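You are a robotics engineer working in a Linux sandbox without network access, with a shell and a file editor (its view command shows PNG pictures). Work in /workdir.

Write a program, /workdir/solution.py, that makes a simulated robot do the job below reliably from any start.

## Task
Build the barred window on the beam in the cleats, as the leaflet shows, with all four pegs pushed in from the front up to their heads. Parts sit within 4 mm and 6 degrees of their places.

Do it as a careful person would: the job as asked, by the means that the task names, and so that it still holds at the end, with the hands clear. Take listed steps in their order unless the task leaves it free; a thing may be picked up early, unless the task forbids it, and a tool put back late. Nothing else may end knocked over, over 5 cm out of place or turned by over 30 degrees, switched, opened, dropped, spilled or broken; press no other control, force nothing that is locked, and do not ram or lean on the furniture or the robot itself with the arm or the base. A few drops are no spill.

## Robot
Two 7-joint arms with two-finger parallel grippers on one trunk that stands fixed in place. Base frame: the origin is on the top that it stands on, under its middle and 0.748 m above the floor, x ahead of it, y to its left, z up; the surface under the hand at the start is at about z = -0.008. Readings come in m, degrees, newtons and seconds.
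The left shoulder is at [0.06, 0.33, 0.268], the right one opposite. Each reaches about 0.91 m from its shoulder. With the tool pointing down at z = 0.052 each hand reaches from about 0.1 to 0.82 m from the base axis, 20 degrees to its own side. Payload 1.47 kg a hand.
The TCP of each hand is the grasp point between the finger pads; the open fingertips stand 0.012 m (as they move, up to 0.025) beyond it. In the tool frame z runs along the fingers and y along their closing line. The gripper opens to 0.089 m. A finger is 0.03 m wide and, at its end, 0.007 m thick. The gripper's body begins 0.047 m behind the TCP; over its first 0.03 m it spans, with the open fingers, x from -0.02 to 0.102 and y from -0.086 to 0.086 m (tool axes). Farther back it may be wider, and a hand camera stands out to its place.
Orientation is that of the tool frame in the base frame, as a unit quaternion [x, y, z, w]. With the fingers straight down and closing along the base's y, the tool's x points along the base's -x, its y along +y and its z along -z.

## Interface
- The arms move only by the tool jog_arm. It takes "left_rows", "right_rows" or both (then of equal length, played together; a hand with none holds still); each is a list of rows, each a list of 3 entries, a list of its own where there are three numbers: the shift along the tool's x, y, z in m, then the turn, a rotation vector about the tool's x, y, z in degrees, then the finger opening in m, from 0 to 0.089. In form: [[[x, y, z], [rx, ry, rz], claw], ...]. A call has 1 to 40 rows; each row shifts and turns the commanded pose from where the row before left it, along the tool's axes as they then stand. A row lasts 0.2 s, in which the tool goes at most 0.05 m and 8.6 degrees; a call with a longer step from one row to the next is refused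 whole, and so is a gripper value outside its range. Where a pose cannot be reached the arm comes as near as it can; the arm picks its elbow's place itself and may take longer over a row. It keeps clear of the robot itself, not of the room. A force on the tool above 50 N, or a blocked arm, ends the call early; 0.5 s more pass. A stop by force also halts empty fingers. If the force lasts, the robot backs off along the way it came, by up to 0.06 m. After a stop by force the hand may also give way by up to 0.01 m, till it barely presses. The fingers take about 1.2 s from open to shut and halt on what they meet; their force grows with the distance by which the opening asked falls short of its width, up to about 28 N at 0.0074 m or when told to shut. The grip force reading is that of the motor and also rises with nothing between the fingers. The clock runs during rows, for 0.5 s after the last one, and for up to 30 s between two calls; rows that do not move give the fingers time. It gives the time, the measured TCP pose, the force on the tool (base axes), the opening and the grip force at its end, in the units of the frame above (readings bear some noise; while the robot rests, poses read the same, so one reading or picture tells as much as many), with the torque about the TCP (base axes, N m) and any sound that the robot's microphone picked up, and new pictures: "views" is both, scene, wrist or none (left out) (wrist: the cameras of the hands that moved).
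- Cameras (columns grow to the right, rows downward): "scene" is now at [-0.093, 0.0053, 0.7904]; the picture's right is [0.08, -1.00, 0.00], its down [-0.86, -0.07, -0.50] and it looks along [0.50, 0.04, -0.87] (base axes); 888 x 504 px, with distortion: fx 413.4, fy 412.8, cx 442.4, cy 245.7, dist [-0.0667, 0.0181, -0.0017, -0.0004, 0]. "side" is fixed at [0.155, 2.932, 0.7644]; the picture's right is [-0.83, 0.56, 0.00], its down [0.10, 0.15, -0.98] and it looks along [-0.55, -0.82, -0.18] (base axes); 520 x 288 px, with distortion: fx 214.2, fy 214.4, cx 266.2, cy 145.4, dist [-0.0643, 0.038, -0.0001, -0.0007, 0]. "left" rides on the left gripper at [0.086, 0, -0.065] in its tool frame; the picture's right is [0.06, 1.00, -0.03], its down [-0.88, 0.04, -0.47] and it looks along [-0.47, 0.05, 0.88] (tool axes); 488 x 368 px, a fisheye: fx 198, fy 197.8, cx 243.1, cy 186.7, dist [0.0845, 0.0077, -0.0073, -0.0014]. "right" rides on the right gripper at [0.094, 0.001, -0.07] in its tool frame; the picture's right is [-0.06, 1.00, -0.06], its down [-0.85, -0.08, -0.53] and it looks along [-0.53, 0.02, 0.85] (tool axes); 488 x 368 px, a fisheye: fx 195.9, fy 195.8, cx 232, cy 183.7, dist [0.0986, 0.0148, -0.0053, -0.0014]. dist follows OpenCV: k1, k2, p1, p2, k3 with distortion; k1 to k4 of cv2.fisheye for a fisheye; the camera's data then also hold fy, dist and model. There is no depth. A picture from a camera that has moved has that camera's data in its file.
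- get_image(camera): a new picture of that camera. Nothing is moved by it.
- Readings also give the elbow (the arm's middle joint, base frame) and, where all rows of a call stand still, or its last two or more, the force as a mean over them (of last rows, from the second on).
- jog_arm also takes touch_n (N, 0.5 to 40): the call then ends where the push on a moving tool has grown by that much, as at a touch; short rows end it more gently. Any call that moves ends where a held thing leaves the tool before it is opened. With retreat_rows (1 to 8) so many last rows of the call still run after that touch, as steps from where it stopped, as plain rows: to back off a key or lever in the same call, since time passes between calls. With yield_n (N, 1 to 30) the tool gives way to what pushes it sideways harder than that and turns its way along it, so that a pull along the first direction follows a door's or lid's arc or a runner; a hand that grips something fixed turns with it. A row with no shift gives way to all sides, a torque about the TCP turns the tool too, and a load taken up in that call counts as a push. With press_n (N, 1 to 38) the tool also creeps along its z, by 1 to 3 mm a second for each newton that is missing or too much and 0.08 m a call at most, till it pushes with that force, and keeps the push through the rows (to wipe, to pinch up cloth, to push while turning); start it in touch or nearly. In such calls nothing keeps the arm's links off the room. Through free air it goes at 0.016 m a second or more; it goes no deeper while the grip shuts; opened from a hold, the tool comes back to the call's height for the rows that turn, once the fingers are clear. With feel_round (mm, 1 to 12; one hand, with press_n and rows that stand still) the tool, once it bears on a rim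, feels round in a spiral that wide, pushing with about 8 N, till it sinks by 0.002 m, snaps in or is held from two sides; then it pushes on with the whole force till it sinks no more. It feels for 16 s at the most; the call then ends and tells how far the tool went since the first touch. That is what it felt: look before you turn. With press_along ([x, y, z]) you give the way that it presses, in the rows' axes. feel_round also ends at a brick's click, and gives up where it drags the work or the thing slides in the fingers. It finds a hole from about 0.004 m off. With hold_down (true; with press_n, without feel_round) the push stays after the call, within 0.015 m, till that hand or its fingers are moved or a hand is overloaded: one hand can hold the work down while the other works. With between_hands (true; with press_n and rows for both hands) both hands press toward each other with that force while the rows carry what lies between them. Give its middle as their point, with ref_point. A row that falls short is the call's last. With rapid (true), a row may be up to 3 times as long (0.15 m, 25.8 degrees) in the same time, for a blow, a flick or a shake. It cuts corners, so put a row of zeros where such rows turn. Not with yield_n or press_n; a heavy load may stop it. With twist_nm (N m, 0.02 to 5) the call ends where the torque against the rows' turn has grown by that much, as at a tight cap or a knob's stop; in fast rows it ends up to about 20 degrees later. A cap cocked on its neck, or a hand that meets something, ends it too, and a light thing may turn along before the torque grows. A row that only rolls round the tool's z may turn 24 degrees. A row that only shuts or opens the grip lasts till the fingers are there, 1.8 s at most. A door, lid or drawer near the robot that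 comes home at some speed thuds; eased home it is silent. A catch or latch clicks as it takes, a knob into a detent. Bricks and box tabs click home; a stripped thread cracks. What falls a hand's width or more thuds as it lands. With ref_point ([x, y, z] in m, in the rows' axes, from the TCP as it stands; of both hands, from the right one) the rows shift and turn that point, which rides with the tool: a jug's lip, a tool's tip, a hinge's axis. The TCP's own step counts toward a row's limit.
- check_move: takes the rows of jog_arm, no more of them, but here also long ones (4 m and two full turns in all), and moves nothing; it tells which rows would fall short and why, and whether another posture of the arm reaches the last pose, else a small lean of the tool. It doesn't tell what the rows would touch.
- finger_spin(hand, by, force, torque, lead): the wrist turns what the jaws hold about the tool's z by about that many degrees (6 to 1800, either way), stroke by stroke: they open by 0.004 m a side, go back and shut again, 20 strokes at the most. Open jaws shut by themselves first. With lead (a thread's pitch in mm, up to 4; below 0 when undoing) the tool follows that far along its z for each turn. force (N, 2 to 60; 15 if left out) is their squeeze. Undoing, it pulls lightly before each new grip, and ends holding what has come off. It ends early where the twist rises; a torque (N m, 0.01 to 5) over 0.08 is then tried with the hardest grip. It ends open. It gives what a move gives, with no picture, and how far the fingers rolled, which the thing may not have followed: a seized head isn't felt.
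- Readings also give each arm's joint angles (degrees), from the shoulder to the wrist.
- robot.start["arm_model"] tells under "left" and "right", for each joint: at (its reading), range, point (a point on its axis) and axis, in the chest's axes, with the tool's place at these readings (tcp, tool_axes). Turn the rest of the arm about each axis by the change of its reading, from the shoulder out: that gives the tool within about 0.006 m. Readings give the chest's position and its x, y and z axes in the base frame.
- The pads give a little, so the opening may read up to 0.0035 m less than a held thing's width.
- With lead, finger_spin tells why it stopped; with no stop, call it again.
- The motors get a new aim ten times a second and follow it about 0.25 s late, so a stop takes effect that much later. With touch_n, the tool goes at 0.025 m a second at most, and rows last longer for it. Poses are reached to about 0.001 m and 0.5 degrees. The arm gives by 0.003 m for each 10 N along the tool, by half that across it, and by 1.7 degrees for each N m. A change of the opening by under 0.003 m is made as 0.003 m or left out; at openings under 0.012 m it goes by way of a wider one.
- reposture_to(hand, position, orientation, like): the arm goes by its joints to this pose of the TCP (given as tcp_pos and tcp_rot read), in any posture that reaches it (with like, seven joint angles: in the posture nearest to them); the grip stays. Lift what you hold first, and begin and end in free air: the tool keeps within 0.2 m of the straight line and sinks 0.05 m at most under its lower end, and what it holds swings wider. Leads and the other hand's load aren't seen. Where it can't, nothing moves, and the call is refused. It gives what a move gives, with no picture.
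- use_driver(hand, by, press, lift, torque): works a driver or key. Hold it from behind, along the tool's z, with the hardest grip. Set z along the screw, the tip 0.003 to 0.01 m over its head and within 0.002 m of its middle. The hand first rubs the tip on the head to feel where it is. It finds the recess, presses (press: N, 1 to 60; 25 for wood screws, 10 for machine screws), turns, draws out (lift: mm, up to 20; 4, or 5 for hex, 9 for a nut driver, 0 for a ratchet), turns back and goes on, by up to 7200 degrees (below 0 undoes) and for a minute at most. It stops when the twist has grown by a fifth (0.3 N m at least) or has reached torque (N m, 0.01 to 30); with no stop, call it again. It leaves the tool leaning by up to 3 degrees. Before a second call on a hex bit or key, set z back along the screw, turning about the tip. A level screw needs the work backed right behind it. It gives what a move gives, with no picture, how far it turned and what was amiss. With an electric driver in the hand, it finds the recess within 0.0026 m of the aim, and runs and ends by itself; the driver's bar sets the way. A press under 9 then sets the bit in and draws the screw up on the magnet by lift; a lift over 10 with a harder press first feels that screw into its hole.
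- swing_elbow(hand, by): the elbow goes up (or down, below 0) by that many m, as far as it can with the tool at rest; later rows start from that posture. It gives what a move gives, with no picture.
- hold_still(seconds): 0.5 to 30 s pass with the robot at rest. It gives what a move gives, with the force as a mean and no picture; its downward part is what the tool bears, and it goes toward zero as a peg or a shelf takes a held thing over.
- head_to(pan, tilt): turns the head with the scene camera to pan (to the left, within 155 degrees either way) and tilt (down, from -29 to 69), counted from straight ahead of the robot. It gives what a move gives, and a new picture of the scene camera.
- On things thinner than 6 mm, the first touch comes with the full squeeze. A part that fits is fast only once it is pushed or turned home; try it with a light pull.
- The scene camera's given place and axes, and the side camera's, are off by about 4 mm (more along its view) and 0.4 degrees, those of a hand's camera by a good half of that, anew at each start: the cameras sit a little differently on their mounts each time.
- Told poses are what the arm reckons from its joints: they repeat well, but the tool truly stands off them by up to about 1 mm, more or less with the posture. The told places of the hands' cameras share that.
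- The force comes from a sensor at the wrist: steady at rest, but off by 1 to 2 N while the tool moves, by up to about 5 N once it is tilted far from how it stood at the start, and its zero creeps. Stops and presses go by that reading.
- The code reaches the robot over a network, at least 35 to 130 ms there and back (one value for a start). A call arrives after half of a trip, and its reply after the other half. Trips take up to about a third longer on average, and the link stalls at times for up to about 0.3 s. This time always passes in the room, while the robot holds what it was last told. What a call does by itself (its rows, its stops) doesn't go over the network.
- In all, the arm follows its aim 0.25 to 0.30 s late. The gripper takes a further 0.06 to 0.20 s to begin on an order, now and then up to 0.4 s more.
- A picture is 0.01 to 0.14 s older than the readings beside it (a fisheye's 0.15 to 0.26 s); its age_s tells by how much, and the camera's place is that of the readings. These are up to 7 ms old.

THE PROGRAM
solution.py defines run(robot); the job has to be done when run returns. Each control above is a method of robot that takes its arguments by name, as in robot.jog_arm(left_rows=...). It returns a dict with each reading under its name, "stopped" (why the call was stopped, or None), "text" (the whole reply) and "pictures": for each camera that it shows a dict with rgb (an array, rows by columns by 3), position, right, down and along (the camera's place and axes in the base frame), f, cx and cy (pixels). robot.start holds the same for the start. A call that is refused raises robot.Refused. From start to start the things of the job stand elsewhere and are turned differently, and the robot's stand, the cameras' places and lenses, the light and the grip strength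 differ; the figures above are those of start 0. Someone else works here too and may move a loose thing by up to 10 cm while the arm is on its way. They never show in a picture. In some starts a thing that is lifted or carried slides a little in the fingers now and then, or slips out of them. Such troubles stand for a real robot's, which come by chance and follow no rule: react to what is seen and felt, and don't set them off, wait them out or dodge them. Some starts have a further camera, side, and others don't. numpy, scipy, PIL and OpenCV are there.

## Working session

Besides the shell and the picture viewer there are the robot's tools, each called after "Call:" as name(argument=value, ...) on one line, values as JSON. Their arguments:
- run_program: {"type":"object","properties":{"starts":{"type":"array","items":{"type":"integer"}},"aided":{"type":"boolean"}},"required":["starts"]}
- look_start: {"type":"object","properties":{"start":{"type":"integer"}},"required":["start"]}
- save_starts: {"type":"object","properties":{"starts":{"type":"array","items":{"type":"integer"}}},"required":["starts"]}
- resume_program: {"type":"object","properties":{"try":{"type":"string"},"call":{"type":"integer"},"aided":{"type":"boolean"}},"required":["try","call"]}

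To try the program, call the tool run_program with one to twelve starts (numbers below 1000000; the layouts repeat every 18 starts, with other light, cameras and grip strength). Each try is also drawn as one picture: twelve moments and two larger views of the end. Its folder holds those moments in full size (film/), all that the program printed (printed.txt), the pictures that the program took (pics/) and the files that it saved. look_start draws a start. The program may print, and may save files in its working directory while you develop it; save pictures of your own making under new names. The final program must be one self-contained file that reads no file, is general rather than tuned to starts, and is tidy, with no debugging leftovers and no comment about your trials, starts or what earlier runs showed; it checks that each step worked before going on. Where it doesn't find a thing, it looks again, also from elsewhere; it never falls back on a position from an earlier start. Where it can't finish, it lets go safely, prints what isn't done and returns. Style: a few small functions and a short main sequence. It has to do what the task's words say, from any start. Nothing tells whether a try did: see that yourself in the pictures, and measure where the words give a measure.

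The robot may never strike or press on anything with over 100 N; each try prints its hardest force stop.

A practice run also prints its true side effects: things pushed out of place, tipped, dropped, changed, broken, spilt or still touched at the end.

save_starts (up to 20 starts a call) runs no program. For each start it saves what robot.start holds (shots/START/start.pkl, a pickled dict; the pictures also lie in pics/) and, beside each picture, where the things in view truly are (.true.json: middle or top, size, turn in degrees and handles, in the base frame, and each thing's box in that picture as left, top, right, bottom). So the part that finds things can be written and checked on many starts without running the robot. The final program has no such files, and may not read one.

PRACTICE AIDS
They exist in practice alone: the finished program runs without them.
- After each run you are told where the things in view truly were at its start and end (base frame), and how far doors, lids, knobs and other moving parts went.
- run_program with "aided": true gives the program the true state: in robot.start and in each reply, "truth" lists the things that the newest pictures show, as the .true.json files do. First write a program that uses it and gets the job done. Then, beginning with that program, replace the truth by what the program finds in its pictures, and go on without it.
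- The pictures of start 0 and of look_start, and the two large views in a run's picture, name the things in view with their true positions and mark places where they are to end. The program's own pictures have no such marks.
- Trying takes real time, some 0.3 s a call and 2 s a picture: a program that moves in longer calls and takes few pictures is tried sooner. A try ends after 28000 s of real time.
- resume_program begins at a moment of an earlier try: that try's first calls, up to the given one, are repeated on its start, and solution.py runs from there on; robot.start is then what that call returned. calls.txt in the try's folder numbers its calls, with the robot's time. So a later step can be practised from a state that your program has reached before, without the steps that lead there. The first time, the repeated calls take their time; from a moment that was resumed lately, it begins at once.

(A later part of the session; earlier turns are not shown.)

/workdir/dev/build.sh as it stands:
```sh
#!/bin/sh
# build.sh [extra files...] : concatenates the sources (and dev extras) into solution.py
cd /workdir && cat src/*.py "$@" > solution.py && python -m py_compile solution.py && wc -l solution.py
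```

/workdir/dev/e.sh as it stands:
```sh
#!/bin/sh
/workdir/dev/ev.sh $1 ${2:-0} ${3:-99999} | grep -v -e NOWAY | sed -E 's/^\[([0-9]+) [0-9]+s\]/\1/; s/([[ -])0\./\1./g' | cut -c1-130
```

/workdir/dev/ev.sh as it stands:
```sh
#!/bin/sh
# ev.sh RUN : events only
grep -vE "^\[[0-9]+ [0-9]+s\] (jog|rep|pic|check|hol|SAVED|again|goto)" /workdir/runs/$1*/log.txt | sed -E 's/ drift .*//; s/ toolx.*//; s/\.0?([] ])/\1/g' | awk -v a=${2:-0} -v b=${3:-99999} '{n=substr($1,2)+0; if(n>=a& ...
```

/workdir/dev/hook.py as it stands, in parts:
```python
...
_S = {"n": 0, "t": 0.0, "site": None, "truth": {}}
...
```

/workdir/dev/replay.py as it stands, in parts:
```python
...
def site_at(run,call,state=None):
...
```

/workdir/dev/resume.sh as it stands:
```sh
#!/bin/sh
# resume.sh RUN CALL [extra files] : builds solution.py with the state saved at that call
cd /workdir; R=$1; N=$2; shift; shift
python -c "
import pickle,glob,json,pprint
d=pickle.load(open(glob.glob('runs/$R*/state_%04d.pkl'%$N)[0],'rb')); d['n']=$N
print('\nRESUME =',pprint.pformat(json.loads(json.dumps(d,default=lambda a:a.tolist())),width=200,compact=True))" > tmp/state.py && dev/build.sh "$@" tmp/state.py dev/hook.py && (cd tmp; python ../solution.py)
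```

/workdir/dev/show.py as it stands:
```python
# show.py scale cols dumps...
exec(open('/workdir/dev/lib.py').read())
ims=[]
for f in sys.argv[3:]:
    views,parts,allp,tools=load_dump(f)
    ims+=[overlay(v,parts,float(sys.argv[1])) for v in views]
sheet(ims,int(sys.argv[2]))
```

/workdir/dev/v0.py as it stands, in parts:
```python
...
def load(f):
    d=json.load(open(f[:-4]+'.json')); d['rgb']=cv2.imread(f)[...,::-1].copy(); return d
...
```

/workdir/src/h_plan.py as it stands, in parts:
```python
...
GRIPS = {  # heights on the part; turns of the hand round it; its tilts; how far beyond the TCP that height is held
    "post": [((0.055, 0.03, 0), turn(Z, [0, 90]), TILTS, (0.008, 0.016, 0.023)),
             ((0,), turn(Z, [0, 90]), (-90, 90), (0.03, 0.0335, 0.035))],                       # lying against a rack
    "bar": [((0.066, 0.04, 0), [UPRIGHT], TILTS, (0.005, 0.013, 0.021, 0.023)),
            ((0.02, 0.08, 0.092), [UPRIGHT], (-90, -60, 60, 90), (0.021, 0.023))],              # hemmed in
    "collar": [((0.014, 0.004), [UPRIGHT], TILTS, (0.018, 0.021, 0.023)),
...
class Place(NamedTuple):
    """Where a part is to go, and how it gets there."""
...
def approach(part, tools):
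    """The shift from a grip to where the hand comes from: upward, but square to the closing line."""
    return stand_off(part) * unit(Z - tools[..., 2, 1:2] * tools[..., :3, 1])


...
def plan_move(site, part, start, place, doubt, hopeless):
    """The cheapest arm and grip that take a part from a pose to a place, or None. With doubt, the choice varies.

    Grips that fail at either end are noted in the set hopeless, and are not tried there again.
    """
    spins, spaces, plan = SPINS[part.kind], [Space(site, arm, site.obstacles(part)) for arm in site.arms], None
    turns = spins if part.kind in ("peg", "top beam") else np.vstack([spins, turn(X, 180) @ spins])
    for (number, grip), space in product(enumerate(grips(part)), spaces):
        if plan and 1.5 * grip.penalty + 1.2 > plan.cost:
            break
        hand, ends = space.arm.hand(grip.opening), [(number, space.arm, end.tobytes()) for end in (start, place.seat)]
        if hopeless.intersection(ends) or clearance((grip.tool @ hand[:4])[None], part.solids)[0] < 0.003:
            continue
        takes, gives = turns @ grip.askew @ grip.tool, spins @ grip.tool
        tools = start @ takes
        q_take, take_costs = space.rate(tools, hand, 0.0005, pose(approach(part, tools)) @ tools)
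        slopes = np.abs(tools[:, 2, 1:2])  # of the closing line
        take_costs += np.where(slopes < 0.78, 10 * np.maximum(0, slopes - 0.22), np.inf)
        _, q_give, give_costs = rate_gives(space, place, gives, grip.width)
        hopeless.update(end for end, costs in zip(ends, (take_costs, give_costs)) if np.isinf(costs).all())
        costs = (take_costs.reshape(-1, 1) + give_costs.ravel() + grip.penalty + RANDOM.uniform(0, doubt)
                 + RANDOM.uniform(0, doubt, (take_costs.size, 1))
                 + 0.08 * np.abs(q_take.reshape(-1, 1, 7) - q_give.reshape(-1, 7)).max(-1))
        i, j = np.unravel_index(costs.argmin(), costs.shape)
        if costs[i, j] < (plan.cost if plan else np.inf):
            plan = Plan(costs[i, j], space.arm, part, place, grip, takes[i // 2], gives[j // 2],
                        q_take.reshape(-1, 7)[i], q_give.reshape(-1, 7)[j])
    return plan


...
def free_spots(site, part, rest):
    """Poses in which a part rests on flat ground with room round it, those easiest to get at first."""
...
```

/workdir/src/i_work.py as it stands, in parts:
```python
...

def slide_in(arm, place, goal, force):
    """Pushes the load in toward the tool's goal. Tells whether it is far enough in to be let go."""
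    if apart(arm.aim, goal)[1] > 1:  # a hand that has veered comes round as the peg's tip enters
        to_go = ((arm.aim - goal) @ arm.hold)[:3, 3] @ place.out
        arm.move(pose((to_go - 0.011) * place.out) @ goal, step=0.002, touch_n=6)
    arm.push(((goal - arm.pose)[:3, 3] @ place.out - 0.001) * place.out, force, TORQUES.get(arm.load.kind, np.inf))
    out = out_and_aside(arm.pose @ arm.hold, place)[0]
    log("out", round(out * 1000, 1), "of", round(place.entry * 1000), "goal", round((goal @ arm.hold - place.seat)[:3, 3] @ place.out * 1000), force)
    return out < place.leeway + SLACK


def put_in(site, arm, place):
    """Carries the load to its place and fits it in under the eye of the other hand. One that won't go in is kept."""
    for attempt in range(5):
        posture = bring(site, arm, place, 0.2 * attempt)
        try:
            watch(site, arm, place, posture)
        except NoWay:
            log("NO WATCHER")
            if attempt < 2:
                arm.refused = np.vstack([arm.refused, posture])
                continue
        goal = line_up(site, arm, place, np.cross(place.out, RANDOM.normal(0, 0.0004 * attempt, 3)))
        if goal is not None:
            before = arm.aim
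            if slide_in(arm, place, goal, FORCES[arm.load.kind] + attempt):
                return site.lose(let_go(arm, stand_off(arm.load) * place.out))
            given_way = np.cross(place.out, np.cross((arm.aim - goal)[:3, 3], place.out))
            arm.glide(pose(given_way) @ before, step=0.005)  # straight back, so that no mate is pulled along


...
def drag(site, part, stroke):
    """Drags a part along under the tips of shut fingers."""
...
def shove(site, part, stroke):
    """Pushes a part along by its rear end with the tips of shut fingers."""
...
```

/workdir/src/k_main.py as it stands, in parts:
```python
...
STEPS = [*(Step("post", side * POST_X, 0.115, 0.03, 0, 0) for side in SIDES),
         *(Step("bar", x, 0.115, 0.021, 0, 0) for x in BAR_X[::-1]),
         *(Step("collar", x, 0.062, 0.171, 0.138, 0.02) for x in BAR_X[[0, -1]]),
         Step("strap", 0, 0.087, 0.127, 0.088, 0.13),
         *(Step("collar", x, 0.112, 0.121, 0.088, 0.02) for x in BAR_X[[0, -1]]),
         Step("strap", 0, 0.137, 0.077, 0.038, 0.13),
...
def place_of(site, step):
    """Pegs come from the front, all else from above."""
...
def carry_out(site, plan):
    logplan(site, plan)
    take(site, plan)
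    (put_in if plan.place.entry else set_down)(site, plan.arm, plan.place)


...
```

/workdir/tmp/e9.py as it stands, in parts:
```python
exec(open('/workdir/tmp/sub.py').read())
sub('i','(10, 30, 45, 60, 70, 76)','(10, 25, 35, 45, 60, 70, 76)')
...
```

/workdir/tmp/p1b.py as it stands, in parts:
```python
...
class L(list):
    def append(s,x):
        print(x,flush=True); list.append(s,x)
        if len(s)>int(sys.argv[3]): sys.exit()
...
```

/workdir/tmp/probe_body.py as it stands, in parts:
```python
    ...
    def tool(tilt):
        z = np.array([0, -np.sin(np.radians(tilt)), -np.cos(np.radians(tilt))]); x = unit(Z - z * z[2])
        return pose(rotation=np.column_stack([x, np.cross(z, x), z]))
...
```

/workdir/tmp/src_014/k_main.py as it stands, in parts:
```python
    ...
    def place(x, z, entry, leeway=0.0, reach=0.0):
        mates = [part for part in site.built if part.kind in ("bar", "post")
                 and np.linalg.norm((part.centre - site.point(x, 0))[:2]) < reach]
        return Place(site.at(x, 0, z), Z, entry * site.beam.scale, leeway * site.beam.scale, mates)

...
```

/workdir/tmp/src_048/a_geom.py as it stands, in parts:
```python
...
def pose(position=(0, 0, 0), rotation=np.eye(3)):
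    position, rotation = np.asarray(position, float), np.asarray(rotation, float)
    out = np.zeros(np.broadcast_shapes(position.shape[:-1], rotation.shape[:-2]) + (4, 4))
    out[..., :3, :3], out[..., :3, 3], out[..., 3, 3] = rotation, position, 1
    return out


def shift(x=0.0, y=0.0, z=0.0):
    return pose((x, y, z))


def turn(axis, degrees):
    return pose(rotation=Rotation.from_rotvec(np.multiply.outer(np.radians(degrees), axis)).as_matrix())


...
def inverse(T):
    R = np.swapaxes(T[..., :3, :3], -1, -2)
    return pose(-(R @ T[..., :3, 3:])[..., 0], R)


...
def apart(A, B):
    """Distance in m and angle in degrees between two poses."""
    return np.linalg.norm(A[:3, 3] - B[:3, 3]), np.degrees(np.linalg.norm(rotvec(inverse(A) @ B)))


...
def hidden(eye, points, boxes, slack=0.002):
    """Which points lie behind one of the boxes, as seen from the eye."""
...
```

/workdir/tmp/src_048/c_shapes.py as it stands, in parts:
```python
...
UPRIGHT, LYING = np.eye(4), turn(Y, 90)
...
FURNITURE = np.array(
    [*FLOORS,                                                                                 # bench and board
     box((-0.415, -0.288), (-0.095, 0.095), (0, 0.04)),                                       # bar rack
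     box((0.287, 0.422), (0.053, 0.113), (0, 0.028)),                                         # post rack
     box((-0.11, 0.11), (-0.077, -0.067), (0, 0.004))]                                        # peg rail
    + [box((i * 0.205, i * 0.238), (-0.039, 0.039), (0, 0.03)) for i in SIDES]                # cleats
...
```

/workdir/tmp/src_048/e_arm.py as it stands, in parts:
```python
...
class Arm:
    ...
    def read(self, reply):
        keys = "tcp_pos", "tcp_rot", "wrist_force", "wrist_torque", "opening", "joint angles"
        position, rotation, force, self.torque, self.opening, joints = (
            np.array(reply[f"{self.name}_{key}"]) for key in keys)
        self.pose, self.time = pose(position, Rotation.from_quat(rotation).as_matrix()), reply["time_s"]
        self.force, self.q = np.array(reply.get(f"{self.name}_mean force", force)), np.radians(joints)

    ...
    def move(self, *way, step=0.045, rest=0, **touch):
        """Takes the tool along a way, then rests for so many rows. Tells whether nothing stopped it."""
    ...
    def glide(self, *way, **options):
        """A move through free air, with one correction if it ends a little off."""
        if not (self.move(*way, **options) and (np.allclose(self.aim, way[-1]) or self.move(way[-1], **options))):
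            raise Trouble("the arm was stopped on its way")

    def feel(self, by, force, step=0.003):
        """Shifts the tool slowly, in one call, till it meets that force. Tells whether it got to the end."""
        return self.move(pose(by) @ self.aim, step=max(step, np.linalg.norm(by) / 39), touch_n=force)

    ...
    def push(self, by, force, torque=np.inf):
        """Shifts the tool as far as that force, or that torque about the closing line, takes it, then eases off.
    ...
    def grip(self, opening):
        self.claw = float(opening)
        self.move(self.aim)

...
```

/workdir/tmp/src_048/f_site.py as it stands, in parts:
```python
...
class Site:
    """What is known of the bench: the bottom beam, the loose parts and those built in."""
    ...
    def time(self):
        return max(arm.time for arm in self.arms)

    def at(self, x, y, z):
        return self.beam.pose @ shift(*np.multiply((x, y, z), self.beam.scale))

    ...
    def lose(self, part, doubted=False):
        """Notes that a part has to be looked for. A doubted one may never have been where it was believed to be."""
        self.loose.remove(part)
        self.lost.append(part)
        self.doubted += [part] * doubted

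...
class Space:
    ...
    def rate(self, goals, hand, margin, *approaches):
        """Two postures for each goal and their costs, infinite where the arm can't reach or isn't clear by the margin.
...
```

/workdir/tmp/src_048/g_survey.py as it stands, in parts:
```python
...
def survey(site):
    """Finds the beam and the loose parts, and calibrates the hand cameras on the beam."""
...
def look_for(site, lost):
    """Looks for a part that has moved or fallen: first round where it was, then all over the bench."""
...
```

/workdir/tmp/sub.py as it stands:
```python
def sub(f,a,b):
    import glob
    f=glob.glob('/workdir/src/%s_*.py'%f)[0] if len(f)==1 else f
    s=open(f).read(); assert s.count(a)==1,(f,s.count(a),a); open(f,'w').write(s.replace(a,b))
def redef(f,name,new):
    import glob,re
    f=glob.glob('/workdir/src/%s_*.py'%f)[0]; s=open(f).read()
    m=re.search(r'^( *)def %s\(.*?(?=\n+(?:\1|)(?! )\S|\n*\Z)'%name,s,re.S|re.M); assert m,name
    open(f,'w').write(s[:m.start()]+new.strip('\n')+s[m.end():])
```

Call:
resume_program(try="048_start140", call=128)

```text
start 140: the program ran to its end; ended at 316 s after 61 calls; force stops 0; side effects: none; picture: runs/049_start140/film.png
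truly, at the start (base frame, m): teak window post middle [0.329, -0.147, 0.051], turned 82.0 degrees; teak window post middle [0.425, -0.252, 0.049], turned 125.0 degrees; grey window bar middle [0.185, 0.448, 0.093], turned 128.0 degrees; grey window bar middle [0.245, 0.456, 0.093], turned -55.0 degrees; grey window bar middle [0.304, 0.463, 0.093], turned -1.0 degrees; grey window bar middle [0.193, 0.383, 0.093], turned 40.0 degrees; grey window bar middle [0.253, 0.391, 0.093], turned -75.0 degrees; grey window bar middle [0.313, 0.399, 0.093], turned -89.0 degrees; black bar collar middle [0.27, -0.159, 0.02], turned -172.0 degrees; black bar collar middle [0.176, -0.081, 0.012], turned 103.0 degrees; black tie strap middle [0.422, 0.268, 0.016], turned -85.0 degrees; black bar collar middle [0.238, -0.349, 0.012], turned -109.0 degrees; black bar collar middle [0.343, -0.292, 0.02], turned 79.0 degrees; black tie strap middle [0.462, -0.027, 0.016], turned 84.0 degrees; teak top beam middle [0.383, 0.103, 0.018], turned 96.0 degrees; bamboo peg middle [0.209, 0.179, 0.007], turned -113.0 degrees
truly, at the end (base frame, m): teak window post middle [0.31, -0.05, 0.107], turned -82.0 degrees; teak window post middle [0.271, 0.253, 0.107], turned -83.0 degrees; grey window bar middle [0.245, 0.456, 0.093], turned -55.0 degrees; grey window bar middle [0.304, 0.463, 0.093], turned -1.0 degrees; grey window bar middle [0.253, 0.391, 0.093], turned -75.0 degrees; grey window bar middle [0.313, 0.399, 0.093], turned -89.0 degrees; black bar collar middle [0.27, -0.159, 0.02], turned -172.0 degrees; black bar collar middle [0.176, -0.081, 0.012], turned 103.0 degrees; black tie strap middle [0.422, 0.268, 0.016], turned -85.0 degrees; black bar collar middle [0.238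, -0.349, 0.012], turned -109.0 degrees; black bar collar middle [0.344, -0.291, 0.02], turned 79.0 degrees; black tie strap middle [0.462, -0.027, 0.016], turned 84.0 degrees; teak top beam middle [0.383, 0.103, 0.018], turned 96.0 degrees; bamboo peg middle [0.209, 0.179, 0.007], turned -113.0 degrees; bamboo peg middle [0.21, 0.115, 0.007], turned -99.0 degrees; bamboo peg middle [0.223, 0.06, 0.007], turned -4.0 degrees
t)[:3, 3].round(3), "tilts %.0f %.0f" % (lean(-(p.part.pose @ p.take)[:3, 2]), lean(-(p.place.seat @ p.give)[:3, 2])),
                ^^^^^^
AttributeError: 'NoneType' object has no attribute 'part'

built 2 calls 189 robot 316s real 527s cpu 410s
```

```bash
cd /workdir && dev/e.sh 049_start140 | cut -c1-150; ls runs/049_start140/state*; cat > tmp/t2.py <<'E'
exec(open('/workdir/dev/replay.py').read())
site=site_at('049_start140',189); W=inverse(site.beam.pose)
for p in site.loose:
    if p.kind=='collar': print((W@p.pose)[:3,2:].T.round(3).ravel())
part=[p for p in site.loose if p.kind=='collar'][0]; part.pose=site.at(0.3,-0.2,0.001)@LYING
for y in (0.034,0.039):
  for z in (0.01,0.011):
    t=time.time(); p=plan_move(site,part,part.pose,Place(site.at(0.335,y,z)@LYING),0,set()); print(y,z,p and (p.cost,p.grip.width),time.time()-t)
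E
cd tmp && python t2.py; grep -n "SAVED 10" ../runs/048_start14[147]/log.txt ../runs/048_start138/log.txt; cat probe_lean.py 2>/dev/null | head -30; ls probe*
```

```text
131 PLAN post right cost 5 from [.251 .006 .05] to [.153 -0 .107] tilts 33 60
142 take post .8 [1.3 .2 .1] .2
158 sight post .81 [] dhold [-.4 -.5 -2.3] [.1 -.4 .9]
161 sight post .85 [] dhold [-.3 .2 .3] [.1 -0 .2]
180 out -.2 of 28 goal 0 15
189 SEEN post .9 [-.5 -.3 .1] [-.3 .1 -.4]
189 Traceback (most recent call last): File "solution.py", line 2221, in run try: _run(spy) ~~~~^^^^^ File "solution.py", l
runs/049_start140/state_0189.pkl
[-0.001  0.001  1.     0.166 -0.137  0.012]
[ 0.01   0.004  1.     0.255 -0.054  0.021]
[-0.028  0.018  0.999  0.439 -0.109  0.011]
[-0.001  0.012  1.     0.396  0.002  0.022]
0.034 0.01 (np.float64(2.861707065678443), np.float64(0.04079799650951271)) 5.295964002609253
0.034 0.011 (np.float64(2.8097465954977094), np.float64(0.04079799650951271)) 4.6863226890563965
0.039 0.01 (np.float64(2.8751691697304613), np.float64(0.04079799650951271)) 5.338456153869629
0.039 0.011 (np.float64(2.8236469564329556), np.float64(0.04079799650951271)) 4.813827276229858
../runs/048_start141/log.txt:613:[539 881s] SAVED 10
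../runs/048_start144/log.txt:631:[564 849s] SAVED 10
../runs/048_start147/log.txt:642:[579 917s] SAVED 10
../runs/048_start138/log.txt:656:[591 942s] SAVED 10
probe.py
probe_body.py
probe_c.py
probe_tb.py
probe_tip.py
```

```bash
cd /workdir && grep Traceback runs/049_start140/log.txt | cut -c1-900; cat > tmp/t2.py <<'E'
exec(open('/workdir/dev/replay.py').read())
site=site_at('049_start140',189); W=inverse(site.beam.pose)
part=[p for p in site.loose if p.kind=='collar'][0]
S=free_spots(site,part,LYING); print(len(S))
for s in S[:3]:
    t=time.time(); p=plan_move(site,part,part.pose,Place(s),0,set()); print((W@s)[:3,3],p and (p.cost,p.grip.width),time.time()-t)
    t=time.time(); p=plan_move(site,part,s,place_of(site,STEPS[9]),0,set()); print('  onward',p and (p.cost,p.grip.width,p.grip.penalty,p.grip.tool[:3,2:].T.round(3)),time.time()-t)
E
cd tmp && python t2.py
```

```text
[189 316s] Traceback (most recent call last): File "solution.py", line 2221, in run try: _run(spy) ~~~~^^^^^ File "solution.py", line 2017, in run carry_out(site, cheapest((plan_move(site, part, part.pose, Place(s), 0, set()) for s in free_spots(site, part, LYING)), 5)); part = again(part) ~~~~~~~~~^^^^^^^^^^^^^^^^^^^^^^^^^^^^^^^^^^^^^^^^^^^^^^^^^^^^^^^^^^^^^^^^^^^^^^^^^^^^^^^^^^^^^^^^^^^^^^^^^^^^^^^^^^^^^^^^^^ File "solution.py", line 1874, in carry_out logplan(site, plan) ~~~~~~~^^^^^^^^^^^^ File "solution.py", line 2189, in logplan log("PLAN", p.part.kind, p.arm.name, "cost %.1f" % p.cost, "from", (W @ p.part.pose)[:3, 3].round(3), "to", (W @ p.place.seat)[:3, 3].round(3), "tilts %.0f %.0f" % (lean(-(p.part.pose @ p.take)[:3, 2]), lean(-(p.place.seat @ p.give)[:3, 2])), ^^^^^^ AttributeError: 'NoneType' object has no attribute 'part'
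40
[-0.5104  0.0782  0.0009] None 7.612657785415649
  onward (np.float64(3.2211983091152447), np.float64(0.018544543867960322), 0.75, array([[-0.966,  0.   , -0.259],
       [ 0.02 ,  0.   ,  0.018]])) 13.80564284324646
[0.4504 0.0807 0.0009] None 8.731064081192017
  onward (np.float64(3.382452693254527), np.float64(0.04079799650951271), 1.0, array([[ 0.   ,  1.   , -0.   ],
       [ 0.009, -0.018,  0.   ]])) 15.15594744682312
[-0.5009  0.1125  0.0009] None 7.739611625671387
  onward (np.float64(3.1336119911064086), np.float64(0.018544543867960322), 0.75, array([[-0.966,  0.   , -0.259],
       [ 0.02 ,  0.   ,  0.018]])) 12.581781387329102
```

```bash
cd /workdir && cat > tmp/ed.py <<'E'
exec(open('/workdir/tmp/sub.py').read())
sub('i','''def slide_in(''','''def comb(arm):
    """Sets a strap lightly on the bars and circles it, which draws leaning bars under their holes."""
    if not arm.feel(-0.012 * Z, 2, 0.002):
        share = np.linspace(0, 1, 37)
        circles = 0.005 * np.sin(np.pi * share[:, None]) ** 0.7 * turn(Z, 1080 * share)[:, :3, 0]
        arm.move(*pose(circles - 0.001 * Z) @ arm.aim, touch_n=7)
        arm.feel(-0.003 * Z, 1, 0.001)


def slide_in(''')
sub('i','''            before = arm.aim
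            if slide_in(''','''            before = arm.aim
            if attempt and arm.load.kind == "strap":
                comb(arm)
            if slide_in(''')
E
python tmp/ed.py; cat > tmp/probe_s.py <<'E'

LIMIT=400; UPTO=11
def slide_in(arm, place, goal, force):
    home = arm.aim
    for tw in (2.3, -2.8, 3.3, -3.8, 4.3, 0):
        for cb in (0, 1, 1):
            _S["tp"] = _S["t"]; n = _S["n"]
            arm.glide(home, step=0.005, rest=1)
            if cb: comb(arm)
            arm.push((home[2,3] - 0.022 - arm.pose[2,3]) * Z, 9, 0.18)
            depth = home[2,3] - arm.pose[2,3]
            print(n, "comb", cb, "depth %.1f" % (1000 * depth), "calls", _S["n"] - n)
            if depth > 0.018: break
            arm.glide(shift(z=home[2,3]-arm.aim[2,3]) @ arm.aim, step=0.005)
        else: raise RuntimeError("stuck")
        m = arm.torque
        arm.move(arm.aim @ turn(Z, tw / 3), arm.aim @ turn(Z, 2 * tw / 3), arm.aim @ turn(Z, tw), twist_nm=0.3); print("twist", tw, round(apart(arm.pose, home)[1], 1), (arm.torque - m).round(2))
        arm.glide(shift(z=0.022) @ arm.aim, step=0.004)
    raise RuntimeError("end")
E
dev/resume.sh 048_start141 539 tmp/probe_s.py; sed -n 538,541p runs/048_start141/calls.txt; grep -c REFUSED runs/048_start141/log.txt
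```

```text
2232 solution.py
538 880.9 s jog_arm
539 881.0 s get_image
540 883.4 s check_move
541 884.8 s jog_arm
0
```

Call:
resume_program(try="048_start141", call=539)

```text
start 141: the program ran to its end; ended at 971 s after 60 calls; force stops 0; side effects: win tie1 is still touched; picture: runs/050_start141/film.png
truly, at the start (base frame, m): teak window post middle [0.407, -0.192, 0.099], turned 80.0 degrees; teak window post middle [0.294, -0.484, 0.009], turned -109.0 degrees; grey window bar middle [0.346, 0.414, 0.095], turned 10.0 degrees; grey window bar middle [0.406, 0.404, 0.095], turned 56.0 degrees; grey window bar middle [0.467, 0.394, 0.095], turned 158.0 degrees; grey window bar middle [0.335, 0.349, 0.095], turned 148.0 degrees; grey window bar middle [0.395, 0.339, 0.095], turned -8.0 degrees; grey window bar middle [0.456, 0.328, 0.095], turned -105.0 degrees; black bar collar middle [0.233, -0.181, 0.021], turned -80.0 degrees; black bar collar middle [0.142, -0.105, 0.013], turned 15.0 degrees; black tie strap middle [0.519, 0.162, 0.016], turned 86.0 degrees; black bar collar middle [0.187, -0.368, 0.013], turned -171.0 degrees; black bar collar middle [0.249, -0.396, 0.001], turned 169.0 degrees; black tie strap middle [0.477, -0.13, 0.016], turned 79.0 degrees; teak top beam middle [0.427, 0.038, 0.019], turned 85.0 degrees; bamboo peg middle [0.289, 0.144, 0.008], turned -119.0 degrees
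truly, at the end (base frame, m): teak window post middle [0.371, 0.199, 0.109], turned 80.0 degrees; teak window post middle [0.318, -0.108, 0.109], turned 80.0 degrees; grey window bar middle [0.362, 0.146, 0.108], turned -83.0 degrees; grey window bar middle [0.348, 0.065, 0.108], turned -23.0 degrees; grey window bar middle [0.355, 0.106, 0.108], turned 144.0 degrees; grey window bar middle [0.334, -0.014, 0.108], turned 151.0 degrees; grey window bar middle [0.328, -0.055, 0.108], turned -55.0 degrees; grey window bar middle [0.341, 0.026, 0.108], turned -106.0 degrees; black bar collar middle [0.327, -0.055, 0.059], turned -31.0 degrees; black tie strap middle [0.519, 0.162, 0.016], turned 86.0 degrees; black bar collar middle [0.249, -0.396, 0.001], turned 169.0 degrees; black tie strap middle [0.345, 0.047, 0.211], turned 80.0 degrees; teak top beam middle [0.308, 0.642, 0.011], turned 161.0 degrees; bamboo peg middle [0.289, 0.144, 0.008], turned -119.0 degrees; bamboo peg middle [0.279, 0.084, 0.008], turned -104.0 degrees; bamboo peg middle [0.275, 0.038, 0.008], turned -141.0 degrees
569 comb 0 depth 23.0 calls 3
twist 2.3 2.2 [0.03 0.05 0.02]
574 comb 0 depth 20.7 calls 3
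twist -2.8 2.9 [ 0.02 -0.05 -0.01]
579 comb 0 depth 21.9 calls 3
twist 3.3 3.0 [ 0.03 -0.01  0.02]
584 comb 0 depth 20.6 calls 3
twist -3.8 4.1 [-0.01  0.   -0.02]
589 comb 0 depth 20.5 calls 3
twist 4.3 4.1 [ 0.   -0.03  0.03]
594 comb 0 depth 21.2 calls 3
twist 0 0.5 [ 0.   -0.01  0.  ]
goal, FORCES[arm.load.kind] + attempt):
       ~~~~~~~~^^^^^^^^^^^^^^^^^^^^^^^^^^^^^^^^^^^^^^^^^^^^^^^^^^^
  File "solution.py", line 2032, in slide_in
    raise RuntimeError("end")
RuntimeError: end

built 10 calls 599 robot 971s real 127s cpu 5s
```

```bash
cd /workdir && grep -h "sight strap" runs/048_start142/log.txt | sed -E 's/.*\[([0-9]+) [0-9]+s\].*drift/\1/' ; grep -E "^\[(867|869|871|874|877|878|883|886|890) " runs/048_start142/log.txt | sed -E 's/.* p (\[[^]]*\]).* F (\[[^]]*\]) M (\[[^]]*\]).*/\1 \2 \3/'; python - <<'E'
import pickle,cv2,numpy as np
ims=[]
for f in ('v_0865','v_1196'):
    d=pickle.load(open('/workdir/runs/048_start142/%s.pkl'%f,'rb'))
    ims.append(np.hstack([cv2.resize(cv2.imdecode(v['picture']['rgb'],1)[60:300,90:400,::-1],None,fx=2.4,fy=2.4,interpolation=cv2.INTER_CUBIC) for v in d['views']]))
cv2.imwrite('/workdir/tmp/m.png',cv2.convertScaleAbs(np.vstack(ims),alpha=1.4))
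E
```

```text
815 [[0.1 0.7 -0.] [0.2 0.4 -0.1] [-0.8 0.7 -0.4] [0.5 -1.5 0.2] [-1. 0. 0.1] [-0.5 -0.1 0.2]]
818 [[0.1 0.9 -0.1] [0.1 0.6 -0.1] [0.5 0.1 0.1] [-0. -0.9 0.] [-0.5 -0.1 0.] [-0.3 0. -0.]]
862 [[-0.2 -0.2 -0.1] [-0.2 0.5 -0.3] [-0.7 0.6 -0.4] [-0. -2.3 0.1] [-0.6 0.1 -0.] [-0.3 -0.3 0.1]]
865 [[-1.1 0. -0.8] [1.2 -0.2 0.5] [0.6 -0. 0.1] [-2.4 0.4 -0.1] [-0.9 0.1 0.1] [0.1 -1. -0.1]]
916 [[-1. 0.3 -0.8] [-0.6 1.1 -0.6] [-1. 1. -0.5] [3.6 -5.2 0.5] [-0.6 0.3 -0.1] [-0.3 0.3 -0.]]
919 [[-0.7 0.6 -0.6] [0.2 0.6 -0.] [0.5 -0.1 0.] [-0.6 -2. 0.1] [-0.1 -0.5 -0.1] [0.1 -0.8 -0.1]]
970 [[-0.8 0.5 -0.7] [-0.5 0.3 -0.4] [-1. 0.3 -0.5] [4.9 -3.6 0.3] [-1. 0.2 0.1] [-0.8 0.1 0.2]]
973 [[-0.9 0.9 -0.8] [1.7 -1.1 0.9] [0.3 -0.5 0.] [1.6 -0.7 -0.] [-1.5 0.5 0.2] [-0.8 0.4 0.2]]
1024 [[-0.2 0.5 -0.2] [-0.2 0.1 -0.3] [-1.1 0.5 -0.5] [5.9 0.6 -0.] [-1.1 -0.1 0.1] [-0.8 0.1 0.2]]
1027 [[0.5 0.5 0.3] [0.4 -0.2 0.1] [0.2 -0.5 0.] [3.8 2.1 -0.2] [-0.6 -0.7 0.1] [-0.1 -1. 0.1]]
1134 [[0.6 0.5 0.3] [-0.3 0.6 -0.3] [-0.2 0.5 -0.3] [1.1 -1.6 0.1] [-0.3 -0.5 -0.] [-0.2 -0.3 0.]]
1137 [[-0.1 0.7 -0.2] [1.3 -0.7 0.7] [0.3 -0.2 0.] [-0.3 -0.9 0.] [-1. 0.1 0.1] [-0.5 0. 0.2]]
1193 [[0.1 0.7 -0.] [0.4 0.3 0.] [-0.4 0.4 -0.3] [-0.5 0.2 -0.1] [-0.5 -0.3 0.] [-0.5 -0.4 0.3]]
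1196 [[0.8 0.2 0.6] [0.9 -0.5 0.5] [0.1 -0.3 0.] [0.5 -0.6 0.] [-0.3 -0.8 0.1] [-0.4 -0.8 0.1]]
[0.1 0.9 228.3] [-0.5 0.6 -2.] [-0.11 -0.06 -0.01]
[0.2 1.4 228.3] [-0.5 0.4 4.4] [-0.15 0.02 -0.01]
[0.2 1.9 228.2] [-0.4 0.4 7.8] [-0.19 0.08 -0.]
[-0.5 2.6 229.3] [-0.4 0.2 3.] [-0.16 0.01 -0.]
[1.9 3.5 229.3] [-0.3 0.3 3.6] [-0.2 0.01 -0.]
[0.6 -1.8 227.9] [-0.4 0.6 1.2] [-0.12 -0.07 -0.]
[2.5 -2.6 227.8] [-0.3 0.7 0.7] [-0.08 0.01 -0.01]
[-1.3 -3.2 228.] [-0.4 0.6 0.8] [-0.11 -0.01 -0.]
[-0.6 -2.3 228.] [-0.7 0.4 7.5] [-0.12 0.01 -0.]
```

View /workdir/tmp/m.png

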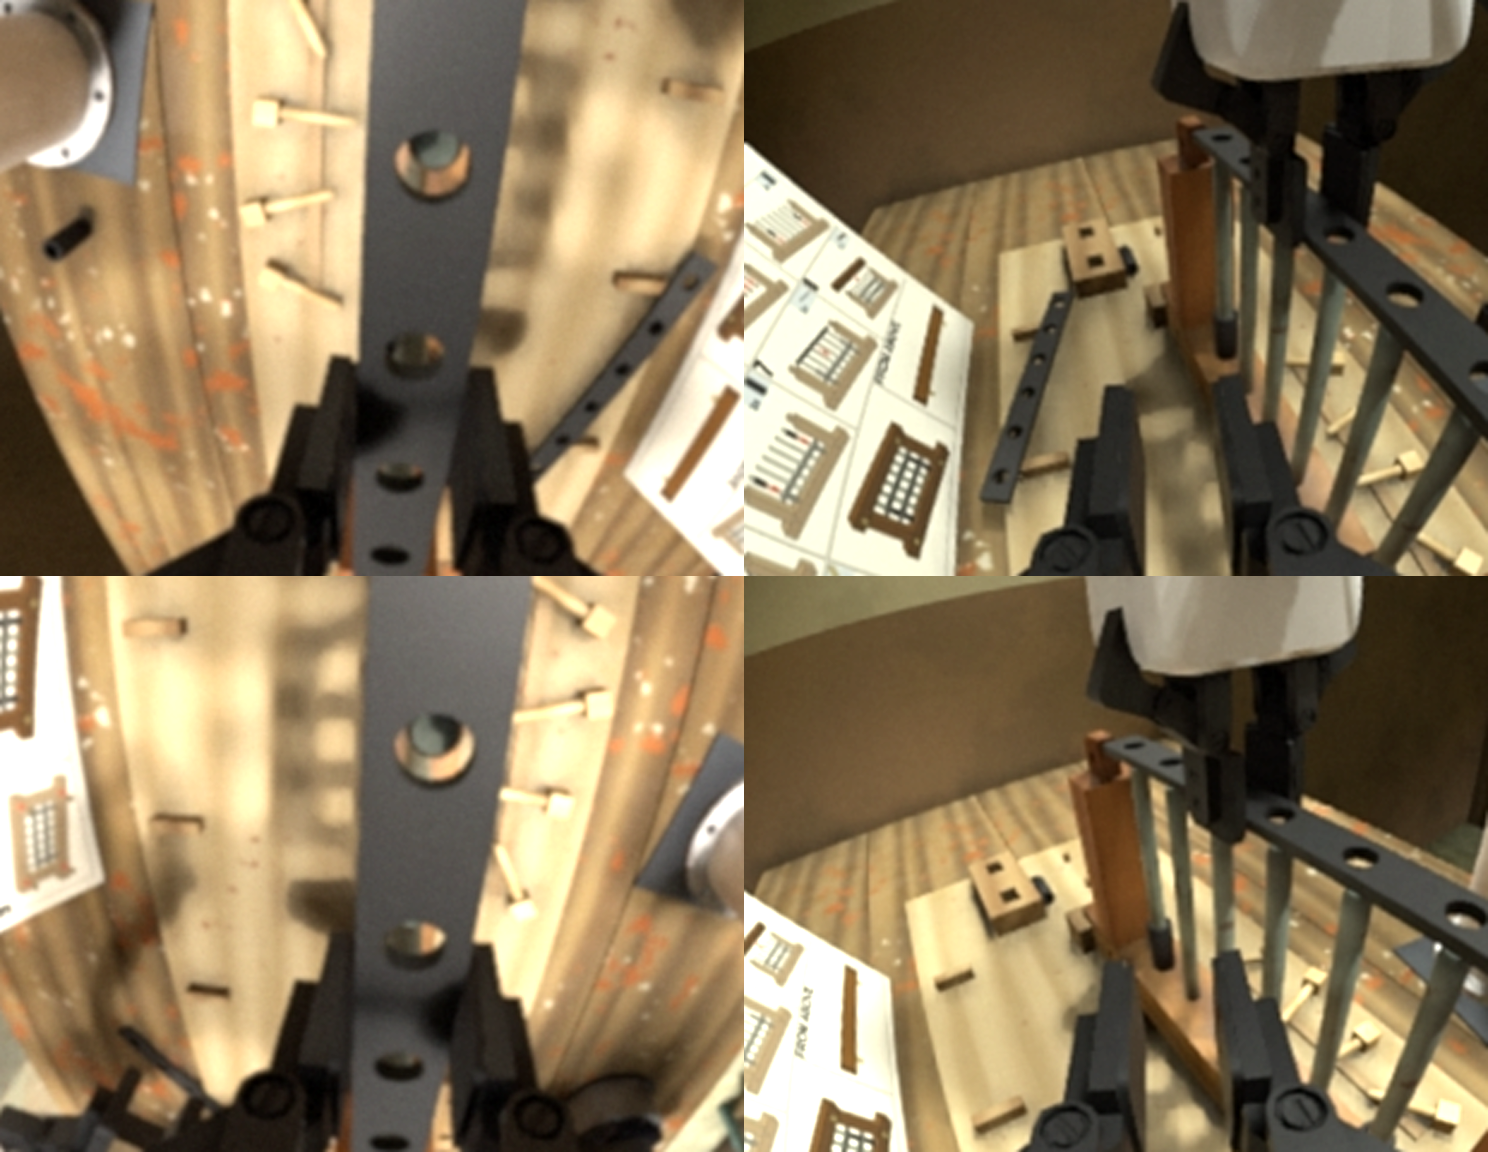

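```bash
cd /workdir && cat > tmp/probe_s.py <<'E'

LIMIT=400; UPTO=11
def slide_in(arm, place, goal, force):
    home = arm.aim
    for tw, dx, dy in ((7.5, 0, 0), (-7.5, 0, 0), (0, 0, 0.015), (0, 0.015, 0), (5, 0, -0.012), (-5, -0.008, 0.008), (0, 0, 0)):
        for cb in (0, 1, 1):
            _S["tp"] = _S["t"]; n = _S["n"]
            arm.glide(home, step=0.005, rest=1)
            if cb: comb(arm); arm.push((home[2,3] - 0.022 - arm.pose[2,3]) * Z, 9, 0.18)
            else: arm.feel(-0.022 * Z, 3, 0.002)
            depth = home[2,3] - arm.pose[2,3]
            print(n, "comb", cb, "depth %.1f" % (1000 * depth), "calls", _S["n"] - n)
            if depth > 0.018: break
            arm.glide(shift(z=home[2,3]-arm.aim[2,3]) @ arm.aim, step=0.005)
        else: raise RuntimeError("stuck")
        if tw: arm.move(*arm.aim @ turn(Z, np.linspace(0, tw, 12)), twist_nm=0.1)
        if dx or dy: arm.feel(place.seat[:3, :3] @ (dx, dy, 0), 2, 0.001)
        print("  twist", round(apart(arm.pose, home)[1], 1), ((arm.pose - home)[:2, 3] * 1000).round(1))
        arm.glide(shift(z=0.022) @ arm.aim, step=0.004)
    raise RuntimeError("end")
E
dev/resume.sh 048_start141 539 tmp/probe_s.py
```

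```text
2233 solution.py
```

Call:
resume_program(try="048_start141", call=539)

```text
start 141: the program ran to its end; ended at 1114 s after 168 calls; force stops 0; side effects: win tie1 is still touched; picture: runs/051_start141/film.png
truly, at the start (base frame, m): teak window post middle [0.407, -0.192, 0.099], turned 80.0 degrees; teak window post middle [0.294, -0.484, 0.009], turned -109.0 degrees; grey window bar middle [0.346, 0.414, 0.095], turned 10.0 degrees; grey window bar middle [0.406, 0.404, 0.095], turned 56.0 degrees; grey window bar middle [0.467, 0.394, 0.095], turned 158.0 degrees; grey window bar middle [0.335, 0.349, 0.095], turned 148.0 degrees; grey window bar middle [0.395, 0.339, 0.095], turned -8.0 degrees; grey window bar middle [0.456, 0.328, 0.095], turned -105.0 degrees; black bar collar middle [0.233, -0.181, 0.021], turned -80.0 degrees; black bar collar middle [0.142, -0.105, 0.013], turned 15.0 degrees; black tie strap middle [0.519, 0.162, 0.016], turned 86.0 degrees; black bar collar middle [0.187, -0.368, 0.013], turned -171.0 degrees; black bar collar middle [0.249, -0.396, 0.001], turned 169.0 degrees; black tie strap middle [0.477, -0.13, 0.016], turned 79.0 degrees; teak top beam middle [0.427, 0.038, 0.019], turned 85.0 degrees; bamboo peg middle [0.289, 0.144, 0.008], turned -119.0 degrees
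truly, at the end (base frame, m): teak window post middle [0.371, 0.199, 0.109], turned 80.0 degrees; teak window post middle [0.318, -0.108, 0.109], turned 80.0 degrees; grey window bar middle [0.363, 0.144, 0.108], turned -85.0 degrees; grey window bar middle [0.348, 0.066, 0.108], turned -25.0 degrees; grey window bar middle [0.356, 0.105, 0.108], turned 149.0 degrees; grey window bar middle [0.339, -0.012, 0.108], turned 155.0 degrees; grey window bar middle [0.327, -0.054, 0.108], turned -55.0 degrees; grey window bar middle [0.341, 0.026, 0.108], turned -110.0 degrees; black bar collar middle [0.328, -0.054, 0.059], turned -31.0 degrees; black tie strap middle [0.519, 0.162, 0.016], turned 86.0 degrees; black bar collar middle [0.249, -0.396, 0.001], turned 169.0 degrees; black tie strap middle [0.348, 0.044, 0.213], turned 80.0 degrees; teak top beam middle [0.308, 0.642, 0.011], turned 161.0 degrees; bamboo peg middle [0.289, 0.144, 0.008], turned -119.0 degrees; bamboo peg middle [0.279, 0.084, 0.008], turned -104.0 degrees; bamboo peg middle [0.275, 0.038, 0.008], turned -141.0 degrees
569 comb 0 depth 21.4 calls 2
  twist 5.5 [0.7 0.8]
573 comb 0 depth 21.9 calls 2
  twist 5.4 [ 0.2 -0.3]
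577 comb 0 depth 21.9 calls 2
  twist 0.4 [ 8.2 -1.4]
581 comb 0 depth 8.8 calls 2
584 comb 1 depth 21.8 calls 4
  twist 0.3 [-2.4 -6.9]
590 comb 0 depth 9.1 calls 2
593 comb 1 depth 19.5 calls 20
  twist 4.1 [-6.   1.5]
616 comb 0 depth 10.6 calls 2
619 comb 1 depth 21.2 calls 20
  twist 4.3 [4.8 4.6]
642 comb 0 depth 13.1 calls 2
645 comb 1 depth 21.6 calls 61
  twist 0.4 [ 3.2 -1. ]
goal, FORCES[arm.load.kind] + attempt):
       ~~~~~~~~^^^^^^^^^^^^^^^^^^^^^^^^^^^^^^^^^^^^^^^^^^^^^^^^^^^
  File "solution.py", line 2033, in slide_in
    raise RuntimeError("end")
RuntimeError: end

built 10 calls 707 robot 1114s real 500s cpu 4s
```

```bash
cd /workdir && cat > tmp/probe_c.py <<'E'

LIMIT=400
def run(robot):
    site = Site(robot); survey(site)
    W = inverse(site.beam.pose)
    def lay(part, spot, leeway=0):
        carry_out(site, plan_move(site, part, part.pose, Place(spot, leeway=leeway), 0, set()))
    def again(part, what):
        _S["tp"] = _S["t"]
        if part in site.loose: site.lose(part)
        look_for(site, part); print(what, (W @ site.loose[-1].pose)[:3, 2:].T.round(3).ravel()); return site.loose[-1]
    part = [p for p in site.loose if p.kind == "collar"][1]
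    lay(part, site.at(0.35, 0.02, 0.01) @ LYING, 0.012); part = again(part, "dropped")
    usual = GRIPS["collar"]; GRIPS["collar"] = usual[1:]
    wall = site.at(0.335, 0.041, 0.01) @ LYING
    lay(part, wall); part = again(part, "at wall")
    lay(part, site.at(0.36, -0.17, 0.001) @ LYING); part = again(part, "free")
    lay(part, wall); part = again(part, "at wall")
    shove(site, part, -0.03 * site.beam.pose[:3, 0]); part = again(part, "shoved")
    drag(site, part, -0.03 * site.beam.pose[:3, 1]); part = again(part, "dragged")
E
cat > tmp/t2.py <<'E'
exec(open('/workdir/dev/replay.py').read())
site=site_at('049_start140',189); W=inverse(site.beam.pose)
part=[p for p in site.loose if p.kind=='collar'][1]
p=plan_move(site,part,part.pose,Place(site.at(0.35,0.02,0.01)@LYING,leeway=0.012),0,set()); print(p and p.cost)
E
(cd tmp && python t2.py); dev/resume.sh 049_start140 189 tmp/probe_c.py; tail -2 runs/049_start140/calls.txt
```

```text
2.7455090321896485
2234 solution.py
188 315.8 s jog_arm
189 315.8 s get_image
```

Call:
resume_program(try="049_start140", call=189)

```text
start 140: the program ran to its end; ended at 490 s after 115 calls; force stops 0; side effects: none; picture: runs/052_start140/film.png
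truly, at the start (base frame, m): teak window post middle [0.329, -0.147, 0.051], turned 82.0 degrees; teak window post middle [0.425, -0.252, 0.049], turned 125.0 degrees; grey window bar middle [0.185, 0.448, 0.093], turned 128.0 degrees; grey window bar middle [0.245, 0.456, 0.093], turned -55.0 degrees; grey window bar middle [0.304, 0.463, 0.093], turned -1.0 degrees; grey window bar middle [0.193, 0.383, 0.093], turned 40.0 degrees; grey window bar middle [0.253, 0.391, 0.093], turned -75.0 degrees; grey window bar middle [0.313, 0.399, 0.093], turned -89.0 degrees; black bar collar middle [0.27, -0.159, 0.02], turned -172.0 degrees; black bar collar middle [0.176, -0.081, 0.012], turned 103.0 degrees; black tie strap middle [0.422, 0.268, 0.016], turned -85.0 degrees; black bar collar middle [0.238, -0.349, 0.012], turned -109.0 degrees; black bar collar middle [0.343, -0.292, 0.02], turned 79.0 degrees; black tie strap middle [0.462, -0.027, 0.016], turned 84.0 degrees; teak top beam middle [0.383, 0.103, 0.018], turned 96.0 degrees; bamboo peg middle [0.209, 0.179, 0.007], turned -113.0 degrees
truly, at the end (base frame, m): teak window post middle [0.31, -0.05, 0.107], turned -82.0 degrees; teak window post middle [0.271, 0.253, 0.107], turned -83.0 degrees; grey window bar middle [0.185, 0.448, 0.093], turned 128.0 degrees; grey window bar middle [0.245, 0.456, 0.093], turned -55.0 degrees; grey window bar middle [0.304, 0.463, 0.093], turned -1.0 degrees; black bar collar middle [0.364, -0.203, 0.008], turned 7.0 degrees; black bar collar middle [0.176, -0.081, 0.012], turned 103.0 degrees; black tie strap middle [0.422, 0.268, 0.016], turned -85.0 degrees; black bar collar middle [0.238, -0.349, 0.012], turned -109.0 degrees; black bar collar middle [0.344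, -0.291, 0.02], turned 79.0 degrees; black tie strap middle [0.462, -0.027, 0.016], turned 84.0 degrees; teak top beam middle [0.383, 0.103, 0.018], turned 96.0 degrees; bamboo peg middle [0.209, 0.179, 0.007], turned -113.0 degrees; bamboo peg middle [0.21, 0.115, 0.007], turned -99.0 degrees; bamboo peg middle [0.223, 0.06, 0.007], turned -4.0 degrees; bamboo peg middle [0.232, 0.01, 0.007], turned -79.0 degrees
dropped [ 1.    -0.02  -0.008  0.326  0.018  0.009]
at wall [ 1.    -0.006 -0.001  0.31   0.034  0.009]
    take(site, plan)
    ~~~~^^^^^^^^^^^^
  File "solution.py", line 1496, in take
    raise Trouble(f"a {part.kind} is no longer where it was")
<run_path>.Trouble: a collar is no longer where it was

built 2 calls 304 robot 490s real 114s cpu 23s
```

```bash
cd /workdir && dev/e.sh 052_start140 | cut -c1-130; python dev/show.py 1.3 2 $(ls runs/052_start140/t_*.pkl | tail -2)
```

```text
192 PLAN collar right cost 2.7 from [.255 -.054 .021] to [.325 .019 .009] tilts 46 45
202 take collar .76 [.3 .6 .1] .0
232 locate collar .95 [1 -.015 .006 .326 .018 .008]
247 locate collar .97 [1 -.02 -.008 .326 .018 .009]
247 PLAN collar right cost 1.6 from [.326 .018 .009] to [.311 .038 .009] tilts 12 0
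252 take collar .69 [-.2 -.4 .1] .2
278 locate collar .88 [-1 .004 -.002 .31 .034 .009]
292 locate collar .88 [1 -.006 -.001 .31 .034 .009]
292 PLAN collar left cost 1.8 from [.31 .034 .009] to [.334 -.158 .001] tilts 15 15
304 take collar .26 [-1.2 -2.2 .1] .2
304 Traceback (most recent call last): File "solution.py", line 2231, in run try: _run(spy) ~~~~^^^^^ File "solution.py", l
```

View /workdir/tmp/m.png

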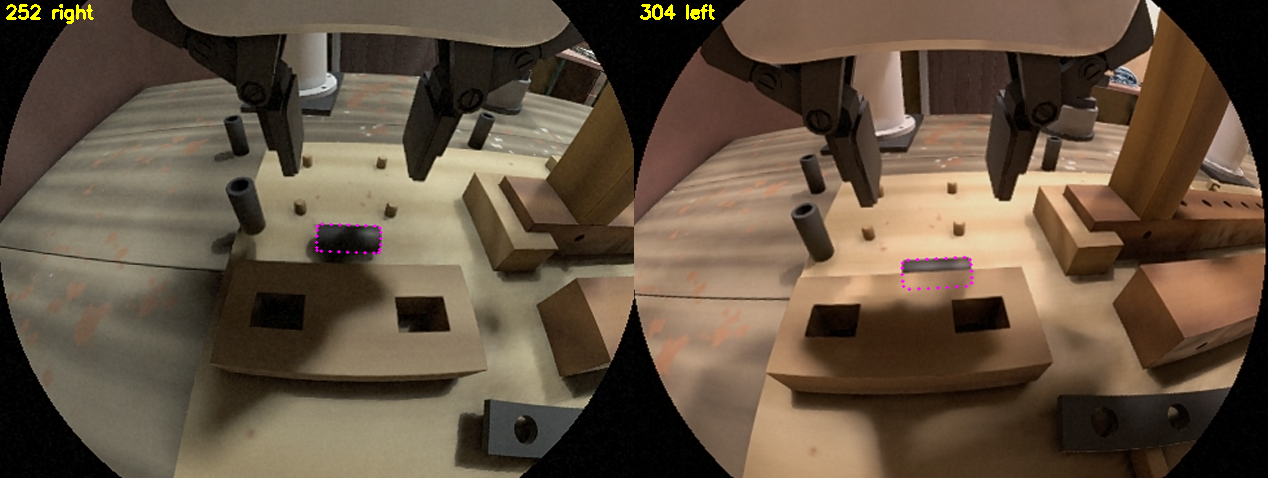

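```bash
cd /workdir && cat > tmp/ed.py <<'E'
exec(open('/workdir/tmp/sub.py').read())
sub('h','''        tools = start @ takes
        q_take, take_costs = space.rate(tools, hand, 0.0005, pose(approach(part, tools)) @ tools)
        slopes = np.abs(tools[:, 2, 1:2])  # of the closing line
''','''        above = pose(approach(part, start @ takes)) @ start @ takes
        q_take, take_costs = space.rate(start @ takes, hand, 0.0005, above)
        take_costs += 2 * hidden(start[:3, 3], (above @ space.arm.mount)[:, :3, 3], site.frame @ FURNITURE)[:, None]
        slopes = np.abs(above[:, 2, 1:2])  # of the closing line
''')
E
python tmp/ed.py; dev/resume.sh 049_start140 189 tmp/probe_c.py
```

```text
2235 solution.py
```

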